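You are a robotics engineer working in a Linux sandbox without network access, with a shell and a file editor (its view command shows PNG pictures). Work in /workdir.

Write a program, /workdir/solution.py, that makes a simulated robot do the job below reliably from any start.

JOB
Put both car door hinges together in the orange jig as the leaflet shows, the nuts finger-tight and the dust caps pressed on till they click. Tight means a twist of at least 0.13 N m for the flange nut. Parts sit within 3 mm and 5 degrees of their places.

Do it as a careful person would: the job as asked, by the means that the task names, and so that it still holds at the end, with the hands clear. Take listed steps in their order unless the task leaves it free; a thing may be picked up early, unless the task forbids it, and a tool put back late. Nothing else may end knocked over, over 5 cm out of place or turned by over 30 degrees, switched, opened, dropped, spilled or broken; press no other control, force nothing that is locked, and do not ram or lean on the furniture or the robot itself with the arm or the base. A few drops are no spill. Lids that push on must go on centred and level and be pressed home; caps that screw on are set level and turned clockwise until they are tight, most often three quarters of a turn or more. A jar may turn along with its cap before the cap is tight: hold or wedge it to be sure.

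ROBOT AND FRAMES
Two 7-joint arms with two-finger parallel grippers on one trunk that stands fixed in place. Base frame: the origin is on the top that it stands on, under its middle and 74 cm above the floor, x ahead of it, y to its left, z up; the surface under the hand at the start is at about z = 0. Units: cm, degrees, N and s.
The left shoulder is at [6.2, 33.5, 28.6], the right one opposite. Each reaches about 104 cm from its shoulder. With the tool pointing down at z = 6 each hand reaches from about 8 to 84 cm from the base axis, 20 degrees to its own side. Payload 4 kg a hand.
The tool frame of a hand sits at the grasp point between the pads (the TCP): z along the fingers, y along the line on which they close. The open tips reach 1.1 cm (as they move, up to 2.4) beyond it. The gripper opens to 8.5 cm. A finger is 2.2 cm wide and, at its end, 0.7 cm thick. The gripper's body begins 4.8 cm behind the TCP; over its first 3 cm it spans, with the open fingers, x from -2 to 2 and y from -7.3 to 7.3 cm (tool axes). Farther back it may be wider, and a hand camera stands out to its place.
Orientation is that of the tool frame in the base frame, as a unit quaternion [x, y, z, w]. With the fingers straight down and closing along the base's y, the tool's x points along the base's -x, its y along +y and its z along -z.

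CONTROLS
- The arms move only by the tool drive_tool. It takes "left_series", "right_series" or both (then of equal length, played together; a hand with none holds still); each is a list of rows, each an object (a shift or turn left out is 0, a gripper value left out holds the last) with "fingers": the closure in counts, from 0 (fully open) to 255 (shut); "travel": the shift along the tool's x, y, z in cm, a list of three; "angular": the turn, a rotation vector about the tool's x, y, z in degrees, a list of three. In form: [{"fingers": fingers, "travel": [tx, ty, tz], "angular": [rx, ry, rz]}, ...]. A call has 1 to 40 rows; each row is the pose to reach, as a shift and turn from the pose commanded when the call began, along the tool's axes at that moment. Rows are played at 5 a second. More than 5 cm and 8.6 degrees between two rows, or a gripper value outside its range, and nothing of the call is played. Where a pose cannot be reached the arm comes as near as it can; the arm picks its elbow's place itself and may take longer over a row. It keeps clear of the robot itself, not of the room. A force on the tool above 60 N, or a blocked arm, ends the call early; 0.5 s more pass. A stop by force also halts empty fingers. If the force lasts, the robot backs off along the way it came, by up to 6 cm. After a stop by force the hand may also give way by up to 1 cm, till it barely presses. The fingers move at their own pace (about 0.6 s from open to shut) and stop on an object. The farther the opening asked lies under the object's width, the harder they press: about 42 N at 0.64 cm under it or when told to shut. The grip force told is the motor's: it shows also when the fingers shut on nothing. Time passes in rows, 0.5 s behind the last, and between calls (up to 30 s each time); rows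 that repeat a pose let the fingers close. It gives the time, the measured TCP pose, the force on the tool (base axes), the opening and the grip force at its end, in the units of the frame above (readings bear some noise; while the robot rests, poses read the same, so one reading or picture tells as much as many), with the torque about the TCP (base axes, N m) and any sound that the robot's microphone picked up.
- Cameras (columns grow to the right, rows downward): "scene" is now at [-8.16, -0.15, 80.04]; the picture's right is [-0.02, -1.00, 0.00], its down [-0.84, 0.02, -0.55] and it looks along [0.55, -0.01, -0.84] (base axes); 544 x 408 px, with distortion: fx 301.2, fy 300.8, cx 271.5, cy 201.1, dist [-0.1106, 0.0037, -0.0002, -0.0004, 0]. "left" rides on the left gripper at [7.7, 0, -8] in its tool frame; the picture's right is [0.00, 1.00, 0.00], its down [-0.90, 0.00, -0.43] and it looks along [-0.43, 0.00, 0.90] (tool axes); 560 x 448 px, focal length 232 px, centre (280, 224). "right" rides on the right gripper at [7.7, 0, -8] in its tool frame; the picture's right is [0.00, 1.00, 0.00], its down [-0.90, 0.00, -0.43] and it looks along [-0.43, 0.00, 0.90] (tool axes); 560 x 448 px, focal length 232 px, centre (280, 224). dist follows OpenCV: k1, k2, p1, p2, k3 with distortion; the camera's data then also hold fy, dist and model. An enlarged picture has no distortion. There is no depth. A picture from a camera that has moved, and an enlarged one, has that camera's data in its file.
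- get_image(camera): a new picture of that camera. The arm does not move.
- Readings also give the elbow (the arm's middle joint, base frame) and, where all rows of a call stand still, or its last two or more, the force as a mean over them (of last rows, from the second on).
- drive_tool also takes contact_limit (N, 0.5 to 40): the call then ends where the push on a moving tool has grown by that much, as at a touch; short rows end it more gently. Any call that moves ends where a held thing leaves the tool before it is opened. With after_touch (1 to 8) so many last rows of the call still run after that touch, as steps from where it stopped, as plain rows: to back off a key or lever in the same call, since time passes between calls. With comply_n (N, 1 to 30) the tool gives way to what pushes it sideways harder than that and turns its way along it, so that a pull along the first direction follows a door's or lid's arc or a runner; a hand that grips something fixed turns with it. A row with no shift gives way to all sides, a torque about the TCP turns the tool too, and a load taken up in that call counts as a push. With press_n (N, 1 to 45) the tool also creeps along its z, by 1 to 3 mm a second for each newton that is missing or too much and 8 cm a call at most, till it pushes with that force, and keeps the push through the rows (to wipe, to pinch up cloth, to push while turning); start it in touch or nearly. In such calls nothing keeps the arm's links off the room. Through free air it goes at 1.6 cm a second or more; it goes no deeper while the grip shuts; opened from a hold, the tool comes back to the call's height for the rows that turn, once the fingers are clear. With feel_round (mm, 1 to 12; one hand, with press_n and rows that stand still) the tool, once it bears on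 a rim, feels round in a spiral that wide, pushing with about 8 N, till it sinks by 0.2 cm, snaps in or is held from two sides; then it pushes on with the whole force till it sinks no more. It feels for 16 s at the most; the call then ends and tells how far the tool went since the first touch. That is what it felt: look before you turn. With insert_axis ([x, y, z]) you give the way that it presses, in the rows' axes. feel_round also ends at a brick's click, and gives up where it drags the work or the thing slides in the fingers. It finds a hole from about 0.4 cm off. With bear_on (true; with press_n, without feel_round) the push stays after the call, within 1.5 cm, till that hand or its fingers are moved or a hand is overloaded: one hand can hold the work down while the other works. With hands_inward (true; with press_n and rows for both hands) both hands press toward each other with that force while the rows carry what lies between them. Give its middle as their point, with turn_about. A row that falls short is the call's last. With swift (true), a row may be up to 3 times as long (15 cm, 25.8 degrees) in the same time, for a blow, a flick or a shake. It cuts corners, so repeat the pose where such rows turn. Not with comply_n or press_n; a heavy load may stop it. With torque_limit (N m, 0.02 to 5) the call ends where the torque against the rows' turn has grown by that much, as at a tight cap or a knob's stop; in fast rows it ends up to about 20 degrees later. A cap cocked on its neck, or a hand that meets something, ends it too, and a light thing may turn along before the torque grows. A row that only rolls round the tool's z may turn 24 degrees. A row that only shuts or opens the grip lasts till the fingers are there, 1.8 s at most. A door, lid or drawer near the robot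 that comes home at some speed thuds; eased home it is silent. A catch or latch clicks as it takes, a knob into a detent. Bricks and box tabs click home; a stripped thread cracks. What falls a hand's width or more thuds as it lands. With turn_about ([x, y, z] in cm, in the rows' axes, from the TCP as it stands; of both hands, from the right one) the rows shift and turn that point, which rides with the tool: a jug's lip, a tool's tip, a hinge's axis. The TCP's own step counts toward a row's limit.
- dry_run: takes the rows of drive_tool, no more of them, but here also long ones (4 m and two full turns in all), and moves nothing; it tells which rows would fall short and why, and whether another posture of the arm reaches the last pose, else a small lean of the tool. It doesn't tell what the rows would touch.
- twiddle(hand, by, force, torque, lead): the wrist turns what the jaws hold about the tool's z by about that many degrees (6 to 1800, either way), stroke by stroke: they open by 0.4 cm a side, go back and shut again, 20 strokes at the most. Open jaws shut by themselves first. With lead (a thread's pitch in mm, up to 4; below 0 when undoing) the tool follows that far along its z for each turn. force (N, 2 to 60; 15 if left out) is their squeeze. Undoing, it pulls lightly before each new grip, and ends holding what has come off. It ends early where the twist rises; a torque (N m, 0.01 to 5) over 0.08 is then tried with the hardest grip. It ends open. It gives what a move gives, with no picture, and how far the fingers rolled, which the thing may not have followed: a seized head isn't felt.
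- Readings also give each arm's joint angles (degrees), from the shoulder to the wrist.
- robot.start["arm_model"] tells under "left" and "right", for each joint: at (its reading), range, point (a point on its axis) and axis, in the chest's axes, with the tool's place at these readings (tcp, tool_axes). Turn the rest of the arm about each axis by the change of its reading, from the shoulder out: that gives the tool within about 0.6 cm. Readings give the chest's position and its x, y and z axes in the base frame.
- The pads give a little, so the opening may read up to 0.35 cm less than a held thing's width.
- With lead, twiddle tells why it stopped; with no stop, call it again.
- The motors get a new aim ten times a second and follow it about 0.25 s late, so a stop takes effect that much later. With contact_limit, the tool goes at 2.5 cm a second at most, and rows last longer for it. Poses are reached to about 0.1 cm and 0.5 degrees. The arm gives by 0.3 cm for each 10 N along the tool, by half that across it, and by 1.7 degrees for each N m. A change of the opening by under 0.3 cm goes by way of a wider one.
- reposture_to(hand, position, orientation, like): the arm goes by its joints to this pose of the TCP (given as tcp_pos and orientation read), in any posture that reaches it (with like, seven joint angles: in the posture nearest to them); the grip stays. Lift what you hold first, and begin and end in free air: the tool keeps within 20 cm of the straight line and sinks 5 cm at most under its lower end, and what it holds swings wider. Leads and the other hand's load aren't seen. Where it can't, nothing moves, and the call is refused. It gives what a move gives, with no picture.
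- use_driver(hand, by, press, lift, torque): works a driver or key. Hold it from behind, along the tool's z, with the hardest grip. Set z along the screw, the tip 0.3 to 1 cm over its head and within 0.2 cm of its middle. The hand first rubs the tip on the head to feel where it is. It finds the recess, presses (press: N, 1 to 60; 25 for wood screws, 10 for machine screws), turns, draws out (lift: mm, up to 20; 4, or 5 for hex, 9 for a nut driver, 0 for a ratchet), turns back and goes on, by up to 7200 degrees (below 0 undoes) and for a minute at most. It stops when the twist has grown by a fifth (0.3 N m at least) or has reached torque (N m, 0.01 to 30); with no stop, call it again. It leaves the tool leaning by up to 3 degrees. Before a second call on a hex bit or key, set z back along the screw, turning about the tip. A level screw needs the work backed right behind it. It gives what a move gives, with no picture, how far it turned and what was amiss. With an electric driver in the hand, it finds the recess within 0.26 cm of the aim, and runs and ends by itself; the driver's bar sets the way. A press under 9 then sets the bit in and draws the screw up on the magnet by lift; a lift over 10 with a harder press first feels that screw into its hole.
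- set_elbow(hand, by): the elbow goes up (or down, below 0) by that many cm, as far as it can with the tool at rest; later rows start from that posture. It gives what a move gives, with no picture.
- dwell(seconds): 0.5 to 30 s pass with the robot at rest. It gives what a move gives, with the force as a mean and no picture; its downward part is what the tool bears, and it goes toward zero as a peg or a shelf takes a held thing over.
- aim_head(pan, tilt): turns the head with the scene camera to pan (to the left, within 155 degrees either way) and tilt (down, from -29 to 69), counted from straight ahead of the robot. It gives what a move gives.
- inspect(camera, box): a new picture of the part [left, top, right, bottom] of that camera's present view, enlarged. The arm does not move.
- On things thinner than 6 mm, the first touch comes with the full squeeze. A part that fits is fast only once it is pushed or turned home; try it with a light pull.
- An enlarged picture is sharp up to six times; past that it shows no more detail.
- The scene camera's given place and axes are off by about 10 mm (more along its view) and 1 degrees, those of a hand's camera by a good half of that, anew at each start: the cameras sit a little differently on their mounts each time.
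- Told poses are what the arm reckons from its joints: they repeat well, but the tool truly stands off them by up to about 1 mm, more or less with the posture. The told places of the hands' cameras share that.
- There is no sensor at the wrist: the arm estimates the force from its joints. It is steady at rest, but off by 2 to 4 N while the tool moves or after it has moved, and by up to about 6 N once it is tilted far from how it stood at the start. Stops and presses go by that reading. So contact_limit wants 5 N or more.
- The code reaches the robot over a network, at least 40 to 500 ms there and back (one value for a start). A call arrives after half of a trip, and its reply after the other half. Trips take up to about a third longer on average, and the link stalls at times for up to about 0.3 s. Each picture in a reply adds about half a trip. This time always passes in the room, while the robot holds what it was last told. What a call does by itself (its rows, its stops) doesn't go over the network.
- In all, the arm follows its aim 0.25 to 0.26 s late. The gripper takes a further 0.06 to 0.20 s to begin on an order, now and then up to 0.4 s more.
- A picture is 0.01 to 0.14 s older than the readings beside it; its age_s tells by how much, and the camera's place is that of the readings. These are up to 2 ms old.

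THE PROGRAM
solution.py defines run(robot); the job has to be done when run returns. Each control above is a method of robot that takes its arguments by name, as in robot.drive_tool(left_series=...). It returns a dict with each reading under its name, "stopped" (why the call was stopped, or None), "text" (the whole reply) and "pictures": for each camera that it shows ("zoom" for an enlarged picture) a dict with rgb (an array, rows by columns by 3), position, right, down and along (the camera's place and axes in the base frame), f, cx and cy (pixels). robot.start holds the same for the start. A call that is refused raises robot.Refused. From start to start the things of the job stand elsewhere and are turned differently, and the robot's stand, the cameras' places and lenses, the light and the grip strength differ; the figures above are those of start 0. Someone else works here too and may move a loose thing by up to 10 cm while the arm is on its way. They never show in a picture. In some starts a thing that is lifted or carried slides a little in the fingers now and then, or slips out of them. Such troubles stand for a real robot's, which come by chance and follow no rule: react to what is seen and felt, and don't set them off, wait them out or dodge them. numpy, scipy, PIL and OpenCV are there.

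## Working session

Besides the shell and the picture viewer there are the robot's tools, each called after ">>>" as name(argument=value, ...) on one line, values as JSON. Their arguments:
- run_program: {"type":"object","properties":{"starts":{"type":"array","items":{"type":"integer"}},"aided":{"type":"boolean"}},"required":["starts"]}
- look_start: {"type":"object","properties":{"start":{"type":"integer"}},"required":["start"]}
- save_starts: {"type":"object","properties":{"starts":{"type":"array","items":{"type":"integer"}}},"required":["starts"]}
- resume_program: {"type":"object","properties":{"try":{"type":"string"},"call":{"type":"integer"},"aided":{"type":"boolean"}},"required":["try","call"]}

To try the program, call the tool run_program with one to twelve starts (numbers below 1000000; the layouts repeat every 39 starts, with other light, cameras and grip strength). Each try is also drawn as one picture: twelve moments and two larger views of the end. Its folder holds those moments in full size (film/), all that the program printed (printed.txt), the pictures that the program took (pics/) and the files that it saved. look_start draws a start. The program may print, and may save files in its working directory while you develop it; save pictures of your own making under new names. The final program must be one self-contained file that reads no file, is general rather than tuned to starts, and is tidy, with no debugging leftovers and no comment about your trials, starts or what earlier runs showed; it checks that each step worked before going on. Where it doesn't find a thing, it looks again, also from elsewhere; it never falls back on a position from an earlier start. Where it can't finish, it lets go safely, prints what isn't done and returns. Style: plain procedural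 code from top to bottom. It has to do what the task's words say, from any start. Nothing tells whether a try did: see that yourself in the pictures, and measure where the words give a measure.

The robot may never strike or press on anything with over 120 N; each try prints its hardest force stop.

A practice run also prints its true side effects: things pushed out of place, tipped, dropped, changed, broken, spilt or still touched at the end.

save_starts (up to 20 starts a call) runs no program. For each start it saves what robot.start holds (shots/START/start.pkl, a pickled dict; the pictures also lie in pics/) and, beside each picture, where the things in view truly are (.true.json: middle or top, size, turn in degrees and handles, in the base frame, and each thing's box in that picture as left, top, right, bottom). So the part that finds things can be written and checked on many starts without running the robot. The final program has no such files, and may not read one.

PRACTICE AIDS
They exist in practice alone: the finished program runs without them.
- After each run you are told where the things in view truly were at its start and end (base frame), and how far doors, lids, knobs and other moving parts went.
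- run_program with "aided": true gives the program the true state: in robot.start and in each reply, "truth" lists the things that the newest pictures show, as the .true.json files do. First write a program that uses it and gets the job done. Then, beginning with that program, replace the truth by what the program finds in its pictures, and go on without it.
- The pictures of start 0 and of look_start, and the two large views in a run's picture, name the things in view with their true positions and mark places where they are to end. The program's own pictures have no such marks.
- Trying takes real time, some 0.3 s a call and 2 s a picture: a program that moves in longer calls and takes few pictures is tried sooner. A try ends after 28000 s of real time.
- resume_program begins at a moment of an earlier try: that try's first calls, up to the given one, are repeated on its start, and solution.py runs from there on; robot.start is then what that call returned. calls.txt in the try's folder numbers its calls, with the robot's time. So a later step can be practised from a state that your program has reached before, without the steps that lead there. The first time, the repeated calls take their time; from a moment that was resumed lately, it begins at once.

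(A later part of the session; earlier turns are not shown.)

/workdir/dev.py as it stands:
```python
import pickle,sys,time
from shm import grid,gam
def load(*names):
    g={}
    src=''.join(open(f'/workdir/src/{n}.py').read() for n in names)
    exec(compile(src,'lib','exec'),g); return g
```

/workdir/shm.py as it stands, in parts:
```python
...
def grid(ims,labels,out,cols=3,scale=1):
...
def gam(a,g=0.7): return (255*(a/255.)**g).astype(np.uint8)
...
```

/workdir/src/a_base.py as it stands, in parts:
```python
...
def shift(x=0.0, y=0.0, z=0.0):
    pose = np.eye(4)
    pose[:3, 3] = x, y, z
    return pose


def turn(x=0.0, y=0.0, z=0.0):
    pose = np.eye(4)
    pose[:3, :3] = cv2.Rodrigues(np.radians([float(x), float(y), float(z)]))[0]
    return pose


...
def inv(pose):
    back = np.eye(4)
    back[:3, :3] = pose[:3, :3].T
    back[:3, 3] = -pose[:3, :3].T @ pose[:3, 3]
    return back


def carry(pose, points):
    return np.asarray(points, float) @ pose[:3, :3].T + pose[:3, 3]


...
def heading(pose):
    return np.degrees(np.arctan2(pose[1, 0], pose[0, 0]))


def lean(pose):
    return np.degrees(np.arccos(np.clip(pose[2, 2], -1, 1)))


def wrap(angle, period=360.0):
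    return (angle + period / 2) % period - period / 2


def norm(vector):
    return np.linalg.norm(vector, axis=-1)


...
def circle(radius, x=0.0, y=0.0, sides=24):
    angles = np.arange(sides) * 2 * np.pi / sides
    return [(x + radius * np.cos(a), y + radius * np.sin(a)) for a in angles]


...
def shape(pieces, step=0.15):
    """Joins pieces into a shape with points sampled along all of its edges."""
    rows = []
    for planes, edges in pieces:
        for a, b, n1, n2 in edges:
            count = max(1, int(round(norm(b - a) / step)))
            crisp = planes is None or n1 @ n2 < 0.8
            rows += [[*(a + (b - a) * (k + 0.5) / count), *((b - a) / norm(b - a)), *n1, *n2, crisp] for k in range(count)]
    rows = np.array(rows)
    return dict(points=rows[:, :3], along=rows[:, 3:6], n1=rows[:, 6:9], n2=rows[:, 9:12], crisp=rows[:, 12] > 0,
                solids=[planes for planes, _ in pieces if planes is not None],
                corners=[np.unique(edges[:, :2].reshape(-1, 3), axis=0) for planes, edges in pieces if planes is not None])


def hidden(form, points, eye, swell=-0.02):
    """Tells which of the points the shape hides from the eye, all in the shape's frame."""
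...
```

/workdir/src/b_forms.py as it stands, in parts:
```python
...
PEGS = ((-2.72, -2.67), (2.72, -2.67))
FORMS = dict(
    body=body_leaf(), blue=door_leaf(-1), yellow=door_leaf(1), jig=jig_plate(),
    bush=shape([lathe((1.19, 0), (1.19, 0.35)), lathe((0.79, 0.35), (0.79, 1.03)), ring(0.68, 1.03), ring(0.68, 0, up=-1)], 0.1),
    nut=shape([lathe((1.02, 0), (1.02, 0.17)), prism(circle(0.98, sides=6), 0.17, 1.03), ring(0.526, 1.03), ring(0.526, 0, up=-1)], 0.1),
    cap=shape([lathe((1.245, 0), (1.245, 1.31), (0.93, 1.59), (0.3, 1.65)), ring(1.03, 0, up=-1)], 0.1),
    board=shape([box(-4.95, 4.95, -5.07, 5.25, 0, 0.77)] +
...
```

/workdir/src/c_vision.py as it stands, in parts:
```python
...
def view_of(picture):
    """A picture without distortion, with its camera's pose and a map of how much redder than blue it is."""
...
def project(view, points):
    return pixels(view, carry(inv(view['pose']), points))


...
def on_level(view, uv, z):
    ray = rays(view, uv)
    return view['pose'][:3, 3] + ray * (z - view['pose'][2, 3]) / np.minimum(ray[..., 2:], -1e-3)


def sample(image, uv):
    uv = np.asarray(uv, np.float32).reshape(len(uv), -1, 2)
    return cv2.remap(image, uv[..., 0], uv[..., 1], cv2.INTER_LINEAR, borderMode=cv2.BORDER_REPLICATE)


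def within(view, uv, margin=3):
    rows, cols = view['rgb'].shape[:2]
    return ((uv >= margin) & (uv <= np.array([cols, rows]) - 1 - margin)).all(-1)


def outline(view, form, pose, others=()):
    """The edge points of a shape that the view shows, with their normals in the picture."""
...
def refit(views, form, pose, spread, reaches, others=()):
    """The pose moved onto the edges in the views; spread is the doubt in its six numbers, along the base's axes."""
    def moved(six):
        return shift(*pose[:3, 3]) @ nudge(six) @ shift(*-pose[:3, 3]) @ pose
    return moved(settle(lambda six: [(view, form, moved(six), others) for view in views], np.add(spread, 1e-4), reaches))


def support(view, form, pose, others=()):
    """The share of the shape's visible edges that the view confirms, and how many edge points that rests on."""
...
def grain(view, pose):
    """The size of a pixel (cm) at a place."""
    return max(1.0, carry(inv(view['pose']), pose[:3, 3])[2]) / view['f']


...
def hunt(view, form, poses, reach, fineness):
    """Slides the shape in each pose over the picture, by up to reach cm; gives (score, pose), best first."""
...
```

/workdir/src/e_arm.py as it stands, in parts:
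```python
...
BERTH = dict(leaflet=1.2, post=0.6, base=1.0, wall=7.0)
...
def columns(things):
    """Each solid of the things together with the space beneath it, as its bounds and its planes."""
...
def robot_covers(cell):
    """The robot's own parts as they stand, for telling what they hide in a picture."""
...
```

```bash
cd /workdir && cat shm.py mont.py; nproc; free -g; cat > t0.py <<'E'
import pickle,glob,numpy as np
for f in sorted(glob.glob('runs/014_*/col.pkl'))[:2]:
    d=pickle.load(open(f,'rb'))
    print(f,d['tone'],[ (v['tag'],v['view']['rgb'].shape) for v in d['views']])
    for t in d['all']: print('  ',t)
E
python3 t0.py
```

```text
import sys,pickle,numpy as np
from PIL import Image, ImageDraw
def grid(ims,labels,out,cols=3,scale=1):
    ims=[Image.fromarray(i) for i in ims]
    w=int(max(i.width for i in ims)*scale); h=int(max(i.height for i in ims)*scale)
    W=Image.new('RGB',(w*cols,h*((len(ims)+cols-1)//cols)))
    for k,i in enumerate(ims):
        if scale!=1: i=i.resize((int(i.width*scale),int(i.height*scale)),Image.LANCZOS)
        ImageDraw.Draw(i).text((3,3),labels[k],fill=(255,0,255))
        W.paste(i,(w*(k%cols),h*(k//cols)))
    W.save(out)
def gam(a,g=0.7): return (255*(a/255.)**g).astype(np.uint8)
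if __name__=='__main__':
    SH=pickle.load(open(sys.argv[1],'rb'))
    idx=[int(x) for x in sys.argv[4:]]
    if not idx:
        print([(i,s['tag']) for i,s in enumerate(SH)])
    else: grid([gam(SH[i]['pic']['rgb']) for i in idx],[f"{i} {SH[i]['tag']}" for i in idx],'/tmp/m.png',int(sys.argv[2]),float(sys.argv[3]))
import sys
from PIL import Image, ImageDraw
def mont(files,out,cols=3,scale=1.0,label=True):
    ims=[Image.open(f).convert('RGB') for f in files]
    w=int(max(i.width for i in ims)*scale); h=int(max(i.height for i in ims)*scale)
    rows=(len(ims)+cols-1)//cols
    W=Image.new('RGB',(w*cols,h*rows))
    for k,i in enumerate(ims):
        if scale!=1: i=i.resize((int(i.width*scale),int(i.height*scale)),Image.LANCZOS)
        if label: ImageDraw.Draw(i).text((3,3),files[k].split('/')[-1],fill=(255,0,255))
        W.paste(i,(w*(k%cols),h*(k//cols)))
    W.save(out)
if __name__=='__main__':
    mont(sys.argv[4:],sys.argv[1],int(sys.argv[2]),float(sys.argv[3]))
2
               total        used        free      shared  buff/cache   available
Mem:               3           0           3           0           0           3
Swap:              0           0           0
runs/014_start39/col.pkl {'right': (np.float32(0.32995212), np.float32(72.62977))} [('cal', (448, 560, 3)), ('cal', (448, 560, 3)), ('cal', (448, 560, 3)), ('survey', (448, 560, 3)), ('survey', (448, 560, 3)), ('survey', (448, 560, 3)), ('survey', (448, 560, 3)), ('survey', (448, 560, 3)), ('survey', (448, 560, 3)), ('dust cap', (448, 560, 3)), ('blue dotted door leaf', (448, 560, 3)), ('flange nut', (448, 560, 3)), ('dust cap', (448, 560, 3)), ('peg board', (448, 560, 3)), ('flange nut', (448, 560, 3)), ('yellow dotted door leaf', (448, 560, 3)), ('peg board', (448, 560, 3)), ('body leaf', (448, 560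, 3)), ('body leaf', (448, 560, 3))]
   {'name': 'body leaf', 'centre': [48.5, -21.6, 2.2], 'size': [6.4, 4.3, 4.4], 'yaw': -96.0, 'tilt': 0, 'foot_top_z': [0.0, 4.4]}
   {'name': 'blue dotted door leaf', 'centre': [33.8, 4.0, 2.0], 'size': [5.9, 6.1, 4.0], 'yaw': -73.0, 'tilt': 0, 'foot_top_z': [0.0, 4.0]}
   {'name': 'flanged bush', 'centre': [29.0, -21.1, 2.0], 'size': [2.4, 2.3, 1.0], 'yaw': -144.0, 'tilt': 180, 'foot_top_z': [1.5, 2.6]}
   {'name': 'flanged bush', 'centre': [33.3, -18.0, 2.0], 'size': [2.4, 2.3, 1.0], 'yaw': -144.0, 'tilt': 0, 'foot_top_z': [1.5, 2.6]}
   {'name': 'body leaf', 'centre': [89.5, -17.9, 2.2], 'size': [6.4, 4.3, 4.4], 'yaw': -69.0, 'tilt': 0, 'foot_top_z': [0.0, 4.4]}
   {'name': 'yellow dotted door leaf', 'centre': [73.2, -14.3, 2.0], 'size': [5.9, 6.1, 4.0], 'yaw': 143.0, 'tilt': 0, 'foot_top_z': [0.0, 4.0]}
   {'name': 'flanged bush', 'centre': [77.3, -0.4, 2.0], 'size': [2.4, 2.3, 1.0], 'yaw': 160.0, 'tilt': 180, 'foot_top_z': [1.5, 2.6]}
   {'name': 'flanged bush', 'centre': [82.4, -2.2, 2.0], 'size': [2.4, 2.3, 1.0], 'yaw': 160.0, 'tilt': 0, 'foot_top_z': [1.5, 2.6]}
   {'name': 'flange nut', 'centre': [30.7, -4.4, 0.5], 'size': [2.1, 2.1, 1.0], 'yaw': 50.0, 'tilt': 0, 'foot_top_z': [0.0, 1.0]}
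   {'name': 'dust cap', 'centre': [12.2, 11.1, 0.8], 'size': [2.5, 2.5, 1.6], 'yaw': -127.0, 'tilt': 0, 'foot_top_z': [0.0, 1.7]}
   {'name': 'flange nut', 'centre': [71.1, 3.2, 0.5], 'size': [2.1, 2.1, 1.0], 'yaw': -123.0, 'tilt': 0, 'foot_top_z': [0.0, 1.0]}
   {'name': 'dust cap', 'centre': [51.5, 2.5, 0.8], 'size': [2.5, 2.5, 1.6], 'yaw': 71.0, 'tilt': 0, 'foot_top_z': [0.0, 1.7]}
   {'name': 'peg board', 'centre': [29.6, -17.4, 1.1], 'size': [10.0, 10.4, 2.1], 'yaw': 36.0, 'tilt': 0, 'foot_top_z': [0.0, 2.1]}
   {'name': 'peg board', 'centre': [80.8, 1.2, 1.1], 'size': [10.0, 10.4, 2.1], 'yaw': -20.0, 'tilt': 0, 'foot_top_z': [0.0, 2.1]}
runs/014_start40/col.pkl {'left': (np.float32(0.38585144), np.float32(79.82712)), 'right': (np.float32(0.4291735), np.float32(102.84013))} [('cal', (448, 560, 3)), ('cal', (448, 560, 3)), ('cal', (448, 560, 3)), ('cal', (448, 560, 3)), ('cal', (448, 560, 3)), ('cal', (448, 560, 3)), ('survey', (448, 560, 3)), ('survey', (448, 560, 3)), ('survey', (448, 560, 3)), ('survey', (448, 560, 3)), ('survey', (448, 560, 3)), ('survey', (448, 560, 3)), ('peg board', (448, 560, 3)), ('body leaf', (448, 560, 3)), ('flange nut', (448, 560, 3)), ('dust cap', (448, 560, 3)), ('blue dotted door leaf', (448, 560, 3)), ('flange nut', (448, 560, 3)), ('yellow dotted door leaf', (448, 560, 3)), ('peg board', (448, 560, 3)), ('dust cap', (448, 560, 3)), ('body leaf', (448, 560, 3))]
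   {'name': 'body leaf', 'centre': [18.3, 14.5, 2.2], 'size': [6.4, 4.3, 4.4], 'yaw': -147.0, 'tilt': 0, 'foot_top_z': [0.0, 4.4]}
   {'name': 'blue dotted door leaf', 'centre': [41.4, -4.0, 2.0], 'size': [5.9, 6.1, 4.0], 'yaw': -42.0, 'tilt': 0, 'foot_top_z': [0.0, 4.0]}
   {'name': 'flanged bush', 'centre': [31.0, 35.6, 2.0], 'size': [2.4, 2.3, 1.0], 'yaw': 107.0, 'tilt': 180, 'foot_top_z': [1.5, 2.6]}
   {'name': 'flanged bush', 'centre': [32.6, 30.4, 2.0], 'size': [2.4, 2.3, 1.0], 'yaw': 107.0, 'tilt': 0, 'foot_top_z': [1.5, 2.6]}
   {'name': 'body leaf', 'centre': [53.9, -32.8, 2.2], 'size': [6.4, 4.3, 4.4], 'yaw': 91.0, 'tilt': 0, 'foot_top_z': [0.0, 4.4]}
   {'name': 'yellow dotted door leaf', 'centre': [39.5, -19.0, 2.0], 'size': [5.9, 6.1, 4.0], 'yaw': -178.0, 'tilt': 0, 'foot_top_z': [0.0, 4.0]}
   {'name': 'flanged bush', 'centre': [19.1, -22.8, 2.0], 'size': [2.4, 2.3, 1.0], 'yaw': 60.0, 'tilt': 180, 'foot_top_z': [1.5, 2.6]}
   {'name': 'flanged bush', 'centre': [16.4, -27.5, 2.0], 'size': [2.4, 2.3, 1.0], 'yaw': 60.0, 'tilt': 0, 'foot_top_z': [1.5, 2.6]}
   {'name': 'flange nut', 'centre': [32.0, 13.2, 0.5], 'size': [2.1, 2.1, 1.0], 'yaw': 65.0, 'tilt': 0, 'foot_top_z': [0.0, 1.0]}
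   {'name': 'dust cap', 'centre': [25.5, -0.7, 1.8], 'size': [2.5, 2.5, 1.6], 'yaw': -161.0, 'tilt': 0, 'foot_top_z': [1.0, 2.7]}
   {'name': 'flange nut', 'centre': [16.1, -6.5, 0.5], 'size': [2.1, 2.1, 1.0], 'yaw': 175.0, 'tilt': 0, 'foot_top_z': [0.0, 1.0]}
   {'name': 'dust cap', 'centre': [36.2, -30.2, 0.8], 'size': [2.5, 2.5, 1.6], 'yaw': 19.0, 'tilt': 0, 'foot_top_z': [0.0, 1.7]}
   {'name': 'peg board', 'centre': [20.1, -26.5, 1.1], 'size': [10.0, 10.4, 2.1], 'yaw': -120.0, 'tilt': 0, 'foot_top_z': [0.0, 2.1]}
   {'name': 'peg board', 'centre': [34.3, 33.8, 1.1], 'size': [10.0, 10.4, 2.1], 'yaw': -73.0, 'tilt': 0, 'foot_top_z': [0.0, 2.1]}
```

```bash
cd /workdir && cat > t0.py <<'E'
import pickle,glob,numpy as np,sys
from dev import *
d=pickle.load(open(f'runs/014_start{sys.argv[1]}/col.pkl','rb'))
vs=[v for v in d['views'] if (v['tag']=='survey')==(sys.argv[2]=='s') and v['tag']!='cal']
grid([gam(v['view']['rgb']) for v in vs],[v['tag'] for v in vs],'/tmp/m.png',3 if sys.argv[2]=='s' else 4,1 if sys.argv[2]=='s' else 0.8)
E
python3 t0.py 60 s; cp /tmp/m.png /tmp/a.png; python3 t0.py 60 c
```

```text
(no output)
```

View /tmp/a.png

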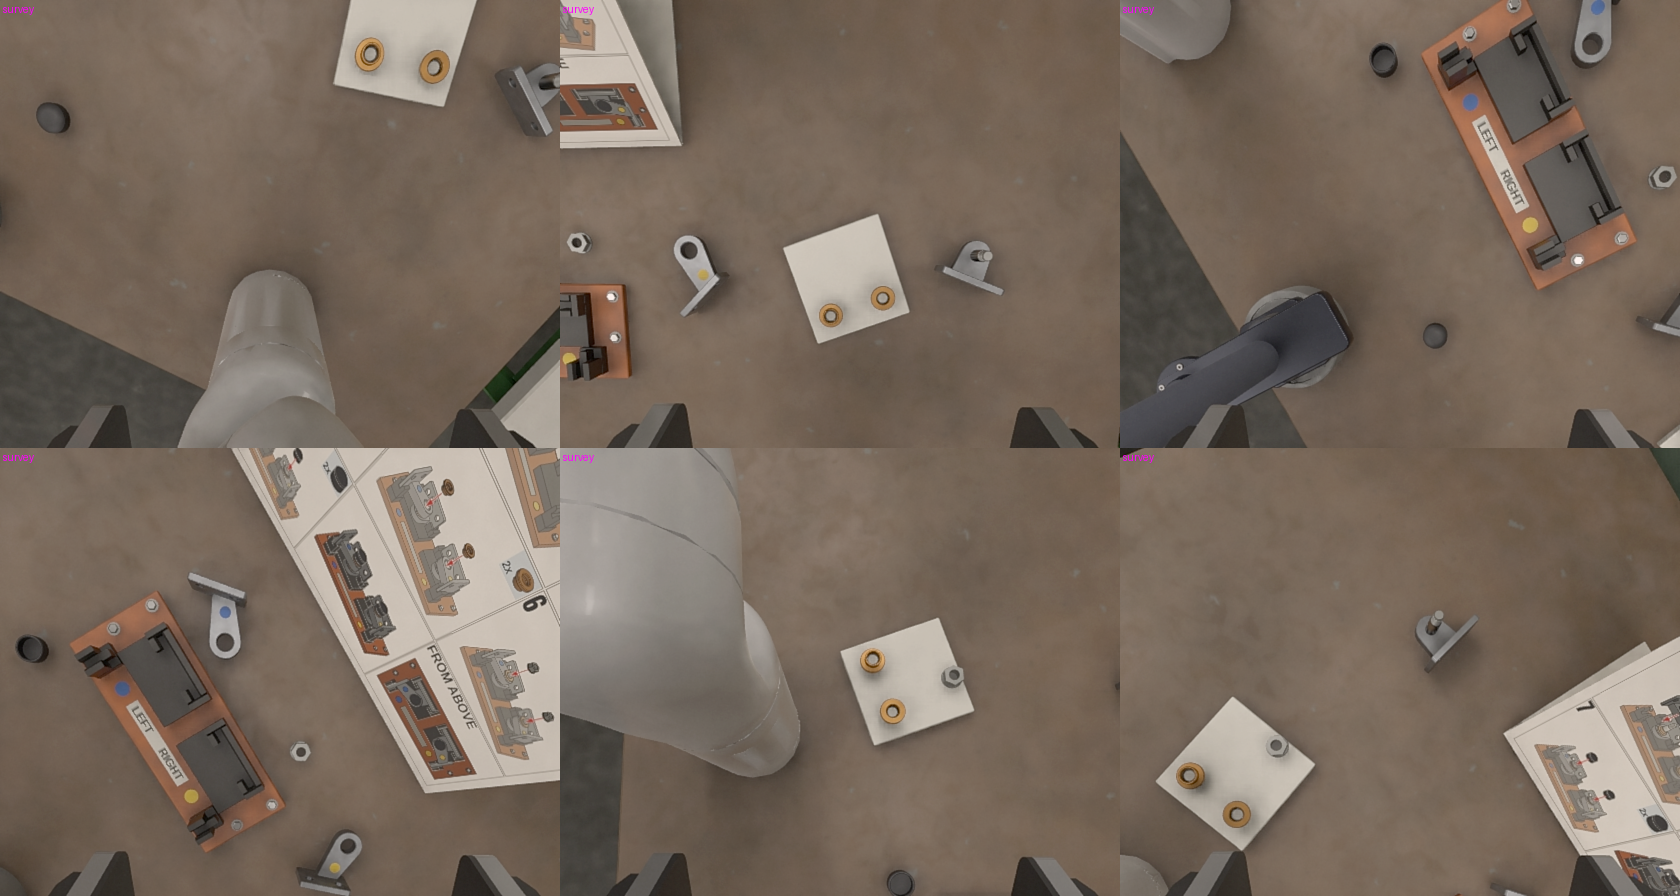

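View /tmp/m.png

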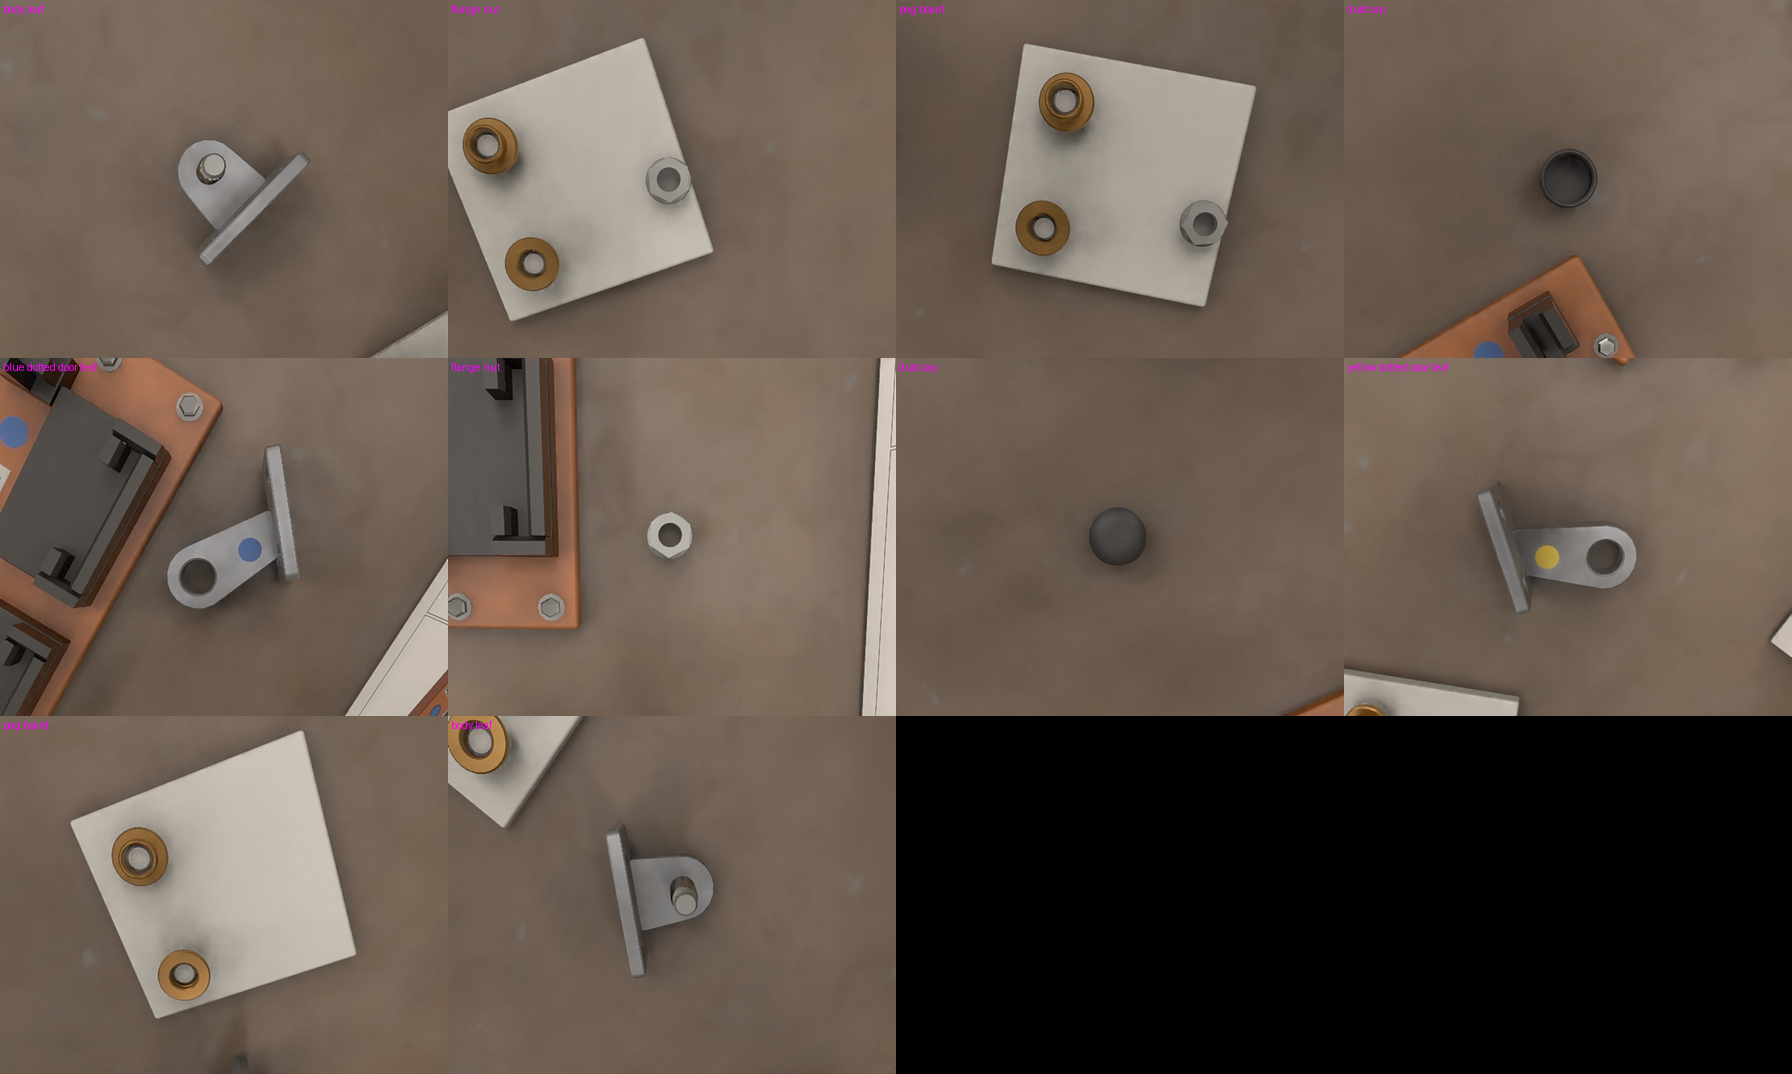

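```bash
cd /workdir && cat > t0.py <<'E'
import pickle,glob,numpy as np,sys
from dev import *
ims=[];labs=[]
for f in sorted(glob.glob('runs/014_*/col.pkl'))+['runs/013_start26/col.pkl']:
    d=pickle.load(open(f,'rb'))
    for v in d['views']:
        if v['tag'] in('dust cap','flange nut'):
            ims.append(gam(v['view']['rgb'][124:324,180:380])); labs.append(f[-10:-8]+' '+v['tag'])
grid(ims,labs,'/tmp/m.png',9,1)
E
python3 t0.py
```

```text
(no output)
```

View /tmp/m.png

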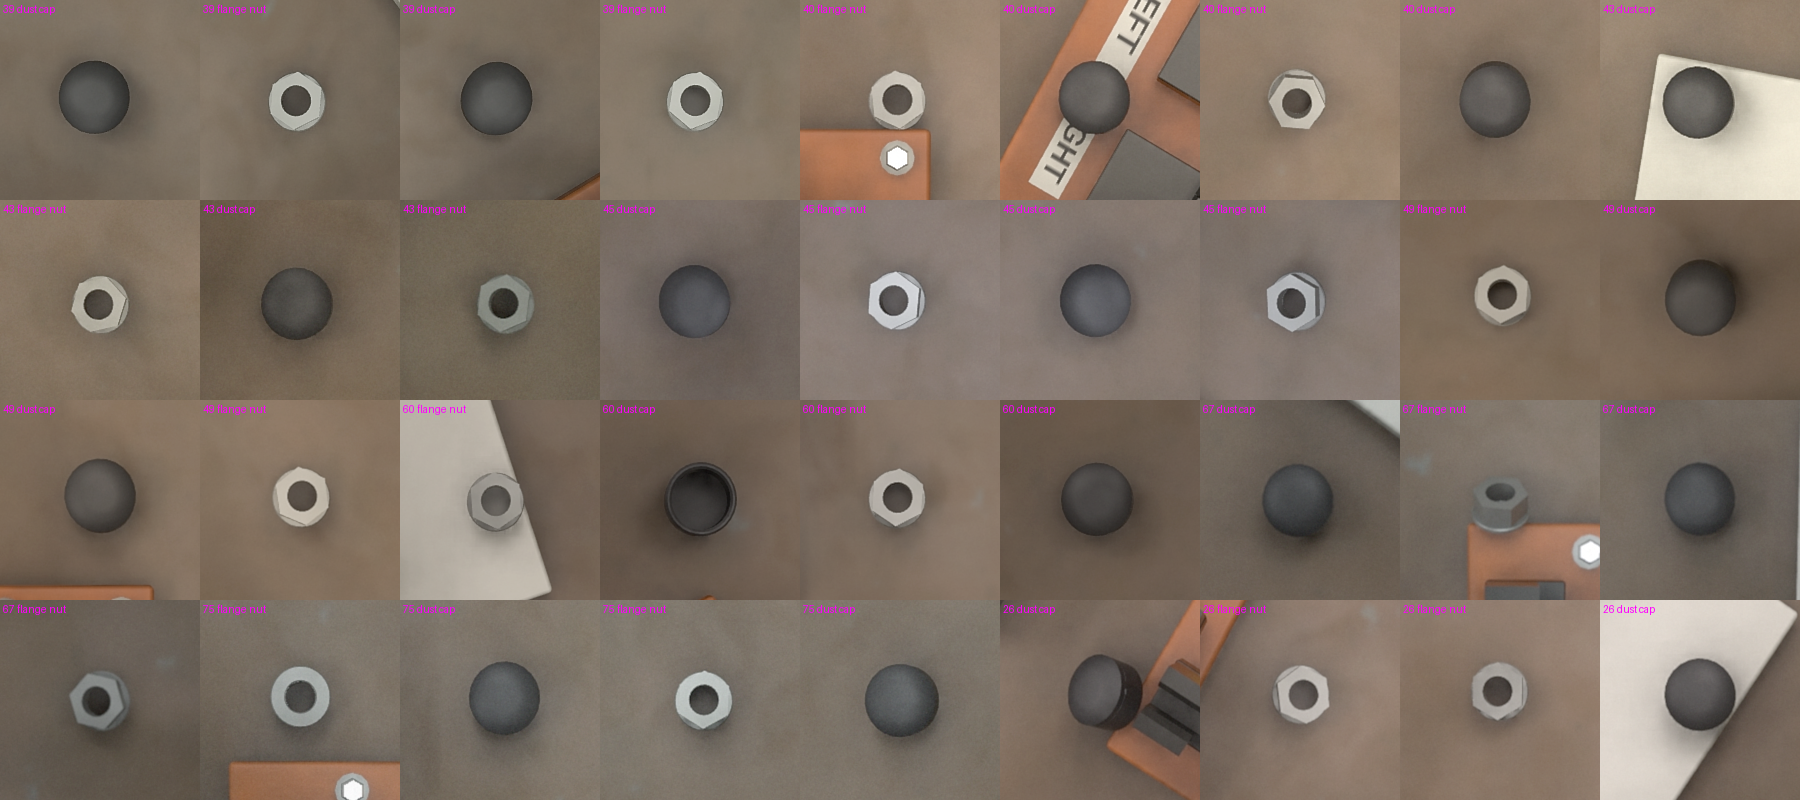

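```bash
cd /workdir && cat > t0.py <<'E'
import pickle,glob,numpy as np,sys,cv2
from dev import *
g=load('a_base','b_forms','c_vision','d_find','e_arm'); globals().update(g)
ims=[];labs=[]
d=pickle.load(open('runs/014_start60/col.pkl','rb'))
v=[v for v in d['views'] if v['tag']=='dust cap'][0]
print([t for t in v['truth'] if 'cap' in t['name']], v['view']['pose'][:3,3], v['view']['f'])
w=v['view']
c=np.array([t for t in v['truth'] if 'cap' in t['name']][0]['centre'])
a=gam(w['rgb'][174:274,230:330],0.5); a=cv2.resize(a,None,fx=7,fy=7,interpolation=cv2.INTER_CUBIC)
print(grain(w,shift(c[0],c[1],1.65))/7, 'cm per px')
ims.append(a)
v=[v for v in d['views'] if v['tag']=='peg board'][0]
a=gam(v['view']['rgb'][70:190,160:280],0.7); ims.append(cv2.resize(a,(700,700),interpolation=cv2.INTER_CUBIC))
grid(ims,['',''],'/tmp/m.png',2,1)
E
python3 t0.py
```

```text
[{'name': 'dust cap', 'centre': [20.2, 18.4, 0.8], 'size': [2.5, 2.5, 1.6], 'yaw': -129.0, 'tilt': 180, 'foot_top_z': [0.0, 1.7]}, {'name': 'dust cap', 'centre': [12.5, -6.7, 0.8], 'size': [2.5, 2.5, 1.6], 'yaw': -133.0, 'tilt': 0, 'foot_top_z': [0.0, 1.7]}] [20.23922786 15.82844331 23.74147874] 626.7
0.004911765361959128 cm per px
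```

View /tmp/m.png

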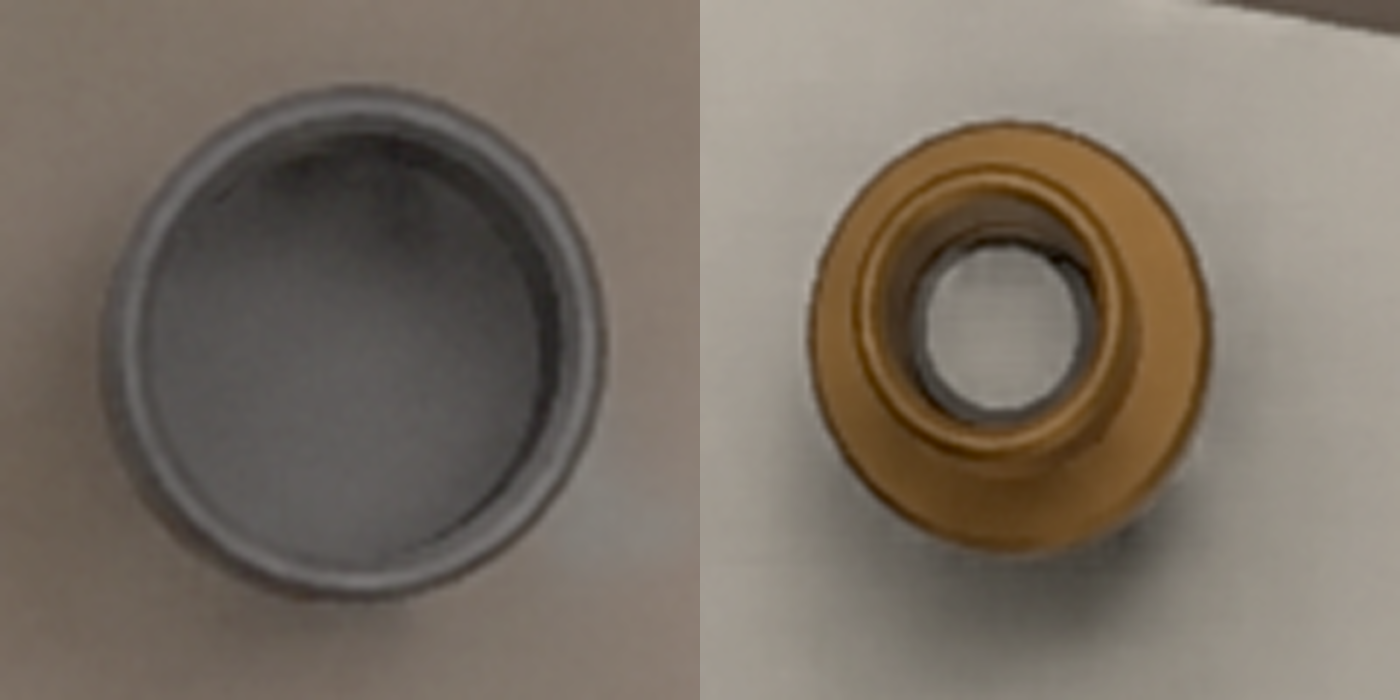

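```bash
cd /workdir && sed -i 's/ring(1.03, 0, up=-1)\], 0.1)/ring(1.07, 0, up=-1)], 0.1)/' src/b_forms.py && cat > src/g_scan.py <<'E'


# ---------------------------------------------------------------- finding the loose parts

ROUND = ('bush', 'nut', 'cap')
LEAVES = ('body', 'blue', 'yellow')
STOCK = dict(board=2, body=2, blue=1, yellow=1, bush=4, nut=2, cap=2)


def loose(cell, kind=None):
    return [thing for thing in cell['things'] if thing['kind'] in STOCK and 'side' not in thing and kind in (None, thing['kind'])]


def middle(kind, pose):
    corners = np.concatenate(FORMS[kind]['corners'])
    return carry(pose, (corners.min(0) + corners.max(0)) / 2)


def screens(things, point):
    """The things that may hide something at this point, as outline wants them."""
    return [(FORMS[thing['kind']], thing['pose'], -0.02) for thing in things
            if norm(thing['pose'][:2, 3] - point[:2]) < dict(jig=20, leaflet=45, board=9, wall=0, post=0, base=0).get(thing['kind'], 10)]


@lru_cache(None)
def attitudes(kind):
    """The turns, but for the heading, in which a thing may lie; the usual ones come first."""
    if kind in ROUND:
        return [turn(x=tilt) for tilt in (0, 180, 22, 45, 68, 90, 112, 135, 158)]
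    pieces = [ConvexHull(corners) for corners in FORMS[kind]['corners']]
    weight = np.average([piece.points.mean(0) for piece in pieces], axis=0, weights=[piece.volume for piece in pieces])
    hull, downs = ConvexHull(np.concatenate(FORMS[kind]['corners'])), [np.array([0, 0, -1.0])]
    for face, plane in zip(hull.simplices, hull.equations):
        shares = np.linalg.solve(np.r_[np.c_[hull.points[face].T, plane[:3]], [[1, 1, 1, 0]]], [*weight, 1])[:3]
        if shares.min() > 0 and max(down @ plane[:3] for down in downs) < 0.97:
            downs.append(plane[:3])
    return [turn(*Rotation.align_vectors([(0, 0, -1)], [down])[0].as_rotvec(degrees=True)) for down in downs]


def lay(view, kind, pose, things):
    """Slides a thing along the line of sight to where it rests on the table, a board or the jig."""
    centre = middle(kind, pose)
    corners = (carry(pose, np.concatenate(FORMS[kind]['corners']))[::3] - centre) * [0.75, 0.75, 1]
    floors = columns([thing for thing in things if thing['kind'] in ('jig', 'board')])
    for level in (0, 0.77, 1.02, 1.55, 2.216, 3.52):
        place = on_level(view, project(view, centre), level - corners[:, 2].min())
        if all(((corners + place) @ planes[:, :3].T + planes[:, 3]).max(1).min() > -0.15 for _, _, planes in floors):
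            break
    return shift(*place - centre) @ pose


def weigh(cell, view, kind, pose, others):
    """The share of a thing's edges that the view confirms and how much speaks for it in all; nothing if its colour is wrong."""
    share, count = support(view, FORMS[kind], pose, others)
    inner = carry(pose, np.concatenate([0.85 * corners + 0.15 * corners.mean(0) for corners in FORMS[kind]['corners']]))
    warmth = np.median(sample(view['warmth'], project(view, inner))) - cell['tone'][view['hand']][0]
    if kind != 'board' and (warmth < 0.1 if kind == 'bush' else warmth > -0.05):
        return 0.0, 0.0
    return share, (share - 0.25) * count * FORMS[kind]['step']


def pin_down(cell, view, kind, pose, others, doubt):
    """Fits a resting thing that may be doubt cm off; gives (evidence, share, kind, pose)."""
    rock = 0 if min(lean(pose), 180 - lean(pose)) < 1 else 8
    spin = dict(nut=10, bush=0, cap=0).get(kind, 5)
    fine = grain(view, pose)
    pose = refit([view], FORMS[kind], pose, (doubt, doubt, 0, rock, rock, spin), np.geomspace(max(doubt / 2, fine), 0.7 * fine, 3), others)
    share, evidence = weigh(cell, view, kind, pose, others)
    return evidence, share, kind, pose


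def strays(cell, view):
    """Patches on the table, the boards and the jig that no known thing accounts for, as points at table height."""
    step = max(2, int(0.2 / grain(view, shift(*on_level(view, view['centre'], 0)))))
    uv = np.stack(np.meshgrid(*(np.arange(0, size, step) for size in view['rgb'].shape[1::-1])), -1)
    colour = np.log(cv2.GaussianBlur(view['smooth'], (0, 0), step / 2)[::step, ::step] + 8)
    warmth = cv2.GaussianBlur(view['warmth'], (0, 0), step / 2)[::step, ::step] - cell['tone'][view['hand']][0]
    jig, eye = cell['jig']['pose'], view['pose'][:3, 3]
    surfaces = [(None, jig, 0, cell['table'] + [[2], [-2]]), (cell['jig'], jig, 1.1, [(-11.8, -1.7), (11.8, 7.5)])]
    surfaces += [(cell['jig'], jig, 2.25, [(x - 3.7, 1.85), (x + 3.7, 4.8)]) for x in (-4.96, 4.96)]
    surfaces += [(board, board['pose'], 0.8, [(-4.7, -4.8), (4.7, 5.0)]) for board in loose(cell, 'board')]
    odd = np.zeros(warmth.shape, bool)
    for owner, frame, level, (low, high) in surfaces:
        points = on_level(view, uv, level)
        local = carry(inv(frame), points)[..., :2]
        free = ((local > low) & (local < high)).all(-1) & (norm(points - eye) < 75)
        if owner is None:
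            free &= (warmth < -0.13) | (warmth > 0.22)
        blinds = [(FORMS[thing['kind']], thing['pose'], 0 if thing is owner else 0.3 + 1.2 * (thing['kind'] in BERTH))
                  for thing in cell['things'] if thing['kind'] != 'wall']
        for form, pose, swell in blinds + [(form, pose, swell + 0.25) for form, pose, swell in view['covers']]:
            free[free] = ~hidden(form, carry(inv(pose), points[free]), carry(inv(pose), eye), swell)
        if owner is not None and free.any():
            free &= np.abs(colour - np.median(colour[free], axis=0)).max(-1) > 0.35
        odd |= free
    labels, count = ndimage.label(ndimage.binary_closing(ndimage.binary_opening(odd), iterations=2))
    patches = [on_level(view, uv[labels == k + 1], 0) for k in range(count)]
    areas = [len(patch) * (step * grain(view, shift(*patch.mean(0)))) ** 2 for patch in patches]
    return sorted([(area, patch) for area, patch in zip(areas, patches) if area > 0.8], key=lambda pair: -pair[0])


def guesses(cell, view, kind, spot, reach, usual):
    """The best fits of a thing of this kind near a spot on the table, lying in the usual ways or in the others."""
    first = 2 if kind in ROUND else 1
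    others = screens(cell['things'], spot)
    ranked = []
    for attitude in attitudes(kind)[:first] if usual else attitudes(kind)[first:]:
        yaws = range(0, 360, 30) if kind in ROUND else range(0, 360, 10)
        if kind in ROUND and usual:
            yaws = (0, 15, 30, 45) if kind == 'nut' and lean(attitude) < 1 else (0,)
        height = -carry(attitude, np.concatenate(FORMS[kind]['corners']) - middle(kind, np.eye(4)))[:, 2].min()
        place = shift(*on_level(view, project(view, spot), height))
        poses = [place @ turn(z=yaw) @ attitude @ shift(*-middle(kind, np.eye(4))) for yaw in yaws]
        ranked.append(hunt(view, FORMS[kind], poses, reach, 0.08 if kind in ROUND else 0.2)[:4 if kind == 'board' else 2])
    chosen = sum(ranked, []) if usual else sorted(sum(ranked, []), key=lambda pair: -pair[0])[:4]
    fits = [pin_down(cell, view, kind, lay(view, kind, pose, cell['things']) if kind in ROUND else pose, others, 0.3) for _, pose in chosen]
    return fits if usual else [pin_down(cell, view, kind, lay(view, kind, fit[3], cell['things']), others, 0.1) for fit in fits]


def in_sight(cell, view, kind, pose):
    """Whether the view shows most of a thing at this pose."""
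    corners = carry(pose, np.concatenate([corners[::max(1, len(corners) // 8)] for corners in FORMS[kind]['corners']]))
    seen = within(view, project(view, corners))
    tall = [(FORMS[thing['kind']], thing['pose'], 0.5) for thing in cell['things'] if thing['kind'] == 'leaflet']
    for form, place, swell in view['covers'] + tall:
        seen &= ~hidden(form, carry(inv(place), corners), carry(inv(place), view['pose'][:3, 3]), swell)
    return seen.mean() > 0.75


def admit(cell, view, fits):
    """Adds the best of the fits to the known things, if it is good enough and takes no other thing's place."""
    fits = [fit for fit in fits if fit[1] > 0.4 and in_sight(cell, view, *fit[2:]) and not any(
        norm(middle(*fit[2:]) - middle(thing['kind'], thing['pose'])) < 1.7
        for thing in cell['things'] if thing['kind'] in ROUND + LEAVES)]
    if fits:
        _, share, kind, pose = max(fits, key=lambda fit: fit[0])
        cell['things'].append(dict(kind=kind, pose=pose, share=share))
    return bool(fits)


def scan(cell, view):
    """Brings the known things up to date with a view; gives the middles of the patches that it cannot explain."""
    stale = [thing for thing in loose(cell) if in_sight(cell, view, thing['kind'], thing['pose'])]
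    cell['things'] = [thing for thing in cell['things'] if not any(thing is old for old in stale)]
    for thing in sorted(stale, key=lambda thing: thing['kind'] in ROUND):
        if thing['kind'] not in ROUND:
            others = screens(cell['things'] + [old for old in stale if old['kind'] in ROUND], thing['pose'][:3, 3])
            admit(cell, view, [pin_down(cell, view, thing['kind'], thing['pose'], others, 0.4)])
    failed = []
    while True:
        for board in loose(cell, 'board'):
            for x, y in PEGS:
                poses = board['pose'] @ shift(x, y, 1.55), board['pose'] @ shift(x, y, 2.58) @ turn(x=180)
                if not any(norm(bush['pose'][:2, 3] - poses[0][:2, 3]) < 1 for bush in loose(cell, 'bush')) and in_sight(cell, view, 'bush', poses[0]):
                    admit(cell, view, [pin_down(cell, view, 'bush', pose, (), 0.2) for pose in poses])
        patches = [(area, patch) for area, patch in strays(cell, view) if all(norm(patch.mean(0) - spot) > 0.7 for spot in failed)]
        if not patches:
            return failed
        for area, patch in patches:
            spot, size = (patch.min(0) + patch.max(0)) / 2, norm(np.ptp(patch, axis=0)) / 2
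            families = [(('board',), max(2, size - 5))] * (area > 45) + [(LEAVES, max(2, size - 2))] * (area > 6) + [(ROUND, max(1, size - 1))]
            for kinds, reach in families:
                fits = [fit for kind in kinds for fit in guesses(cell, view, kind, spot, min(reach, 12), True)]
                if kinds != ('board',) and area > 2 and area < 50 and max([fit[1] for fit in fits], default=0) < 0.55:
                    fits += [(0.85 * evidence, *rest) for kind in kinds for evidence, *rest in guesses(cell, view, kind, spot, min(reach, 4), False)]
                if admit(cell, view, fits):
                    break
            else:
                failed.append(patch.mean(0))
                continue
            if area > 12:
                break
E
python3 - <<'E'
import re
p='/workdir/src/a_base.py'; s=open(p).read()
s=s.replace("crisp=rows[:, 12] > 0,\n","crisp=rows[:, 12] > 0, step=step,\n")
open(p,'w').write(s)
E
cat > t_scan.py <<'E'
import pickle,glob,numpy as np,sys,cv2,time
from dev import *
g=load('a_base','b_forms','c_vision','d_find','e_arm','g_scan'); globals().update(g)
KIND={'body leaf':'body','blue dotted door leaf':'blue','yellow dotted door leaf':'yellow','flanged bush':'bush','flange nut':'nut','dust cap':'cap','peg board':'board'}
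def rebuild(cell,v):
    w=v['view']; cell['told']=v['told']
    P=w['pose']
    view=view_of(dict(rgb=w['rgb'],position=P[:3,3],right=P[:3,0],down=P[:3,1],along=P[:3,2],f=w['f'],cx=w['centre'][0]+.5,cy=w['centre'][1]+.5))
    return view|dict(hand=w['hand'],covers=robot_covers(cell))
def newcell(d):
    th=[dict(t) for t in d['things']]
    return dict(things=th,jig=[t for t in th if t['kind']=='jig'][0],tone=d['tone'],table=d.get('table',np.array([[-65,-33],[65,52.]])))
def draw(cell,view,fails=()):
    im=cv2.resize(gam(view['rgb']),None,fx=1,fy=1)
    for t in cell['things']:
        if t['kind'] in STOCK:
            pts,_=outline(view,FORMS[t['kind']],t['pose'])
            if len(pts)==0: continue
            uv=project(view,carry(t['pose'],pts))
            for u,v in uv[::2]: im[int(round(v)),int(round(u))]=(0,255,0)
            cv2.putText(im,f"{t['kind']} {t.get('share',0):.2f} {lean(t['pose']):.0f}",(int(uv[:,0].min()),int(uv[:,1].min())-3),0,0.4,(255,255,0))
    for s in fails:
        u,v=project(view,s); cv2.circle(im,(int(u),int(v)),9,(255,0,0),1)
    return im
def compare(cell,truth):
    out=[]; used=set()
    for t in truth:
        if t['name'] not in KIND: continue
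        k=KIND[t['name']]; c=[x for x in loose(cell,k) if norm(middle(k,x['pose'])[:2]-t['centre'][:2])<1.2]
        if not c: out.append(f"MISS {k}{t['centre']}"); continue
        x=c[0]; used.add(id(x)); e=middle(k,x['pose'])-t['centre']
        dy=wrap(heading(x['pose'])-t['yaw']-(30 if k=='nut' else 0),60 if k=='nut' else 360) if k not in('cap','bush') else 0
        bad=norm(e[:2])>0.25 or abs(e[2])>0.2 or abs(dy)>4 or abs(lean(x['pose'])-t['tilt'])>8
        out.append(f"{'BAD ' if bad else ''}{k} {x['share']:.2f}"+(f" e{e.round(2)} y{dy:.0f} t{lean(x['pose']):.0f}/{t['tilt']}" if bad else f" {norm(e[:2])*10:.1f}"))
    out+=[f"FALSE {x['kind']}{x['pose'][:3,3].round(1)} {x['share']:.2f}" for x in loose(cell) if id(x) not in used]
    return '; '.join(out)
if __name__=='__main__':
  for s in sys.argv[2:]:
    d=pickle.load(open(glob.glob(f'runs/01[34]_start{s}/col.pkl')[-1],'rb')); cell=newcell(d); ims=[]; T=[]
    for v in d['views']:
        if v['tag']=='cal' and 'k' not in sys.argv[1]: continue
        if v['tag'] not in('survey','cal') and 'c' not in sys.argv[1]: continue
        if v['tag'] not in('survey','cal') and last in('survey','cal'): print(s,'SURVEY',compare(cell,d['all']))
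        view=rebuild(cell,v); t=time.time(); f=scan(cell,view); T.append(round(time.time()-t,1)); ims.append(draw(cell,view,f)); last=v['tag']
    print(s,compare(cell,d['all']),T)
    grid(ims[:6],['']*6,f'/tmp/s{s}.png',3,1)
    if ims[6:]: grid(ims[6:],['']*30,f'/tmp/c{s}.png',4,0.8)
E
python3 t_scan.py s 60
```

```text
Traceback (most recent call last):
  File "/workdir/t_scan.py", line 44, in <module>
    view=rebuild(cell,v); t=time.time(); f=scan(cell,view); T.append(round(time.time()-t,1)); ims.append(draw(cell,view,f)); last=v['tag']
                                           ~~~~^^^^^^^^^^^
  File "lib", line 865, in scan
TypeError: can't multiply sequence by non-int of type 'numpy.bool'
```

```bash
cd /workdir && python3 - <<'E'
p='/workdir/src/g_scan.py'; s=open(p).read()
s=s.replace("""            families = [(('board',), max(2, size - 5))] * (area > 45) + [(LEAVES, max(2, size - 2))] * (area > 6) + [(ROUND, max(1, size - 1))]
            for kinds, reach in families:
""","""            families = (('board',), max(2, size - 5), 45), (LEAVES, max(2, size - 2), 6), (ROUND, max(1, size - 1), 0)
            for kinds, reach in [(kinds, reach) for kinds, reach, least in families if area > least]:
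""")
open(p,'w').write(s)
E
python3 t_scan.py s 60
```

```text
60 body 0.64 1.0; blue 0.70 1.2; BAD bush 0.66 e[ 0.07 -0.08  0.07] y0 t0/180; BAD bush 0.84 e[ 0.   -0.04  0.07] y0 t180/0; body 0.68 1.4; yellow 0.66 0.3; BAD bush 0.77 e[-0.    0.    0.07] y0 t0/180; bush 0.67 1.7; BAD nut 0.62 e[-0.06 -0.11 -0.01] y-6 t0/0; cap 0.56 2.4; nut 0.70 0.8; BAD cap 0.62 e[-0.02  0.03  0.02] y0 t180/0; board 0.87 0.9; board 0.88 0.6; FALSE body[24.2  3.5  3.9] 0.49; FALSE nut[25.   8.5  2.1] 0.65 [5.7, 2.2, 22.3, 6.1, 1.0, 1.6]
```

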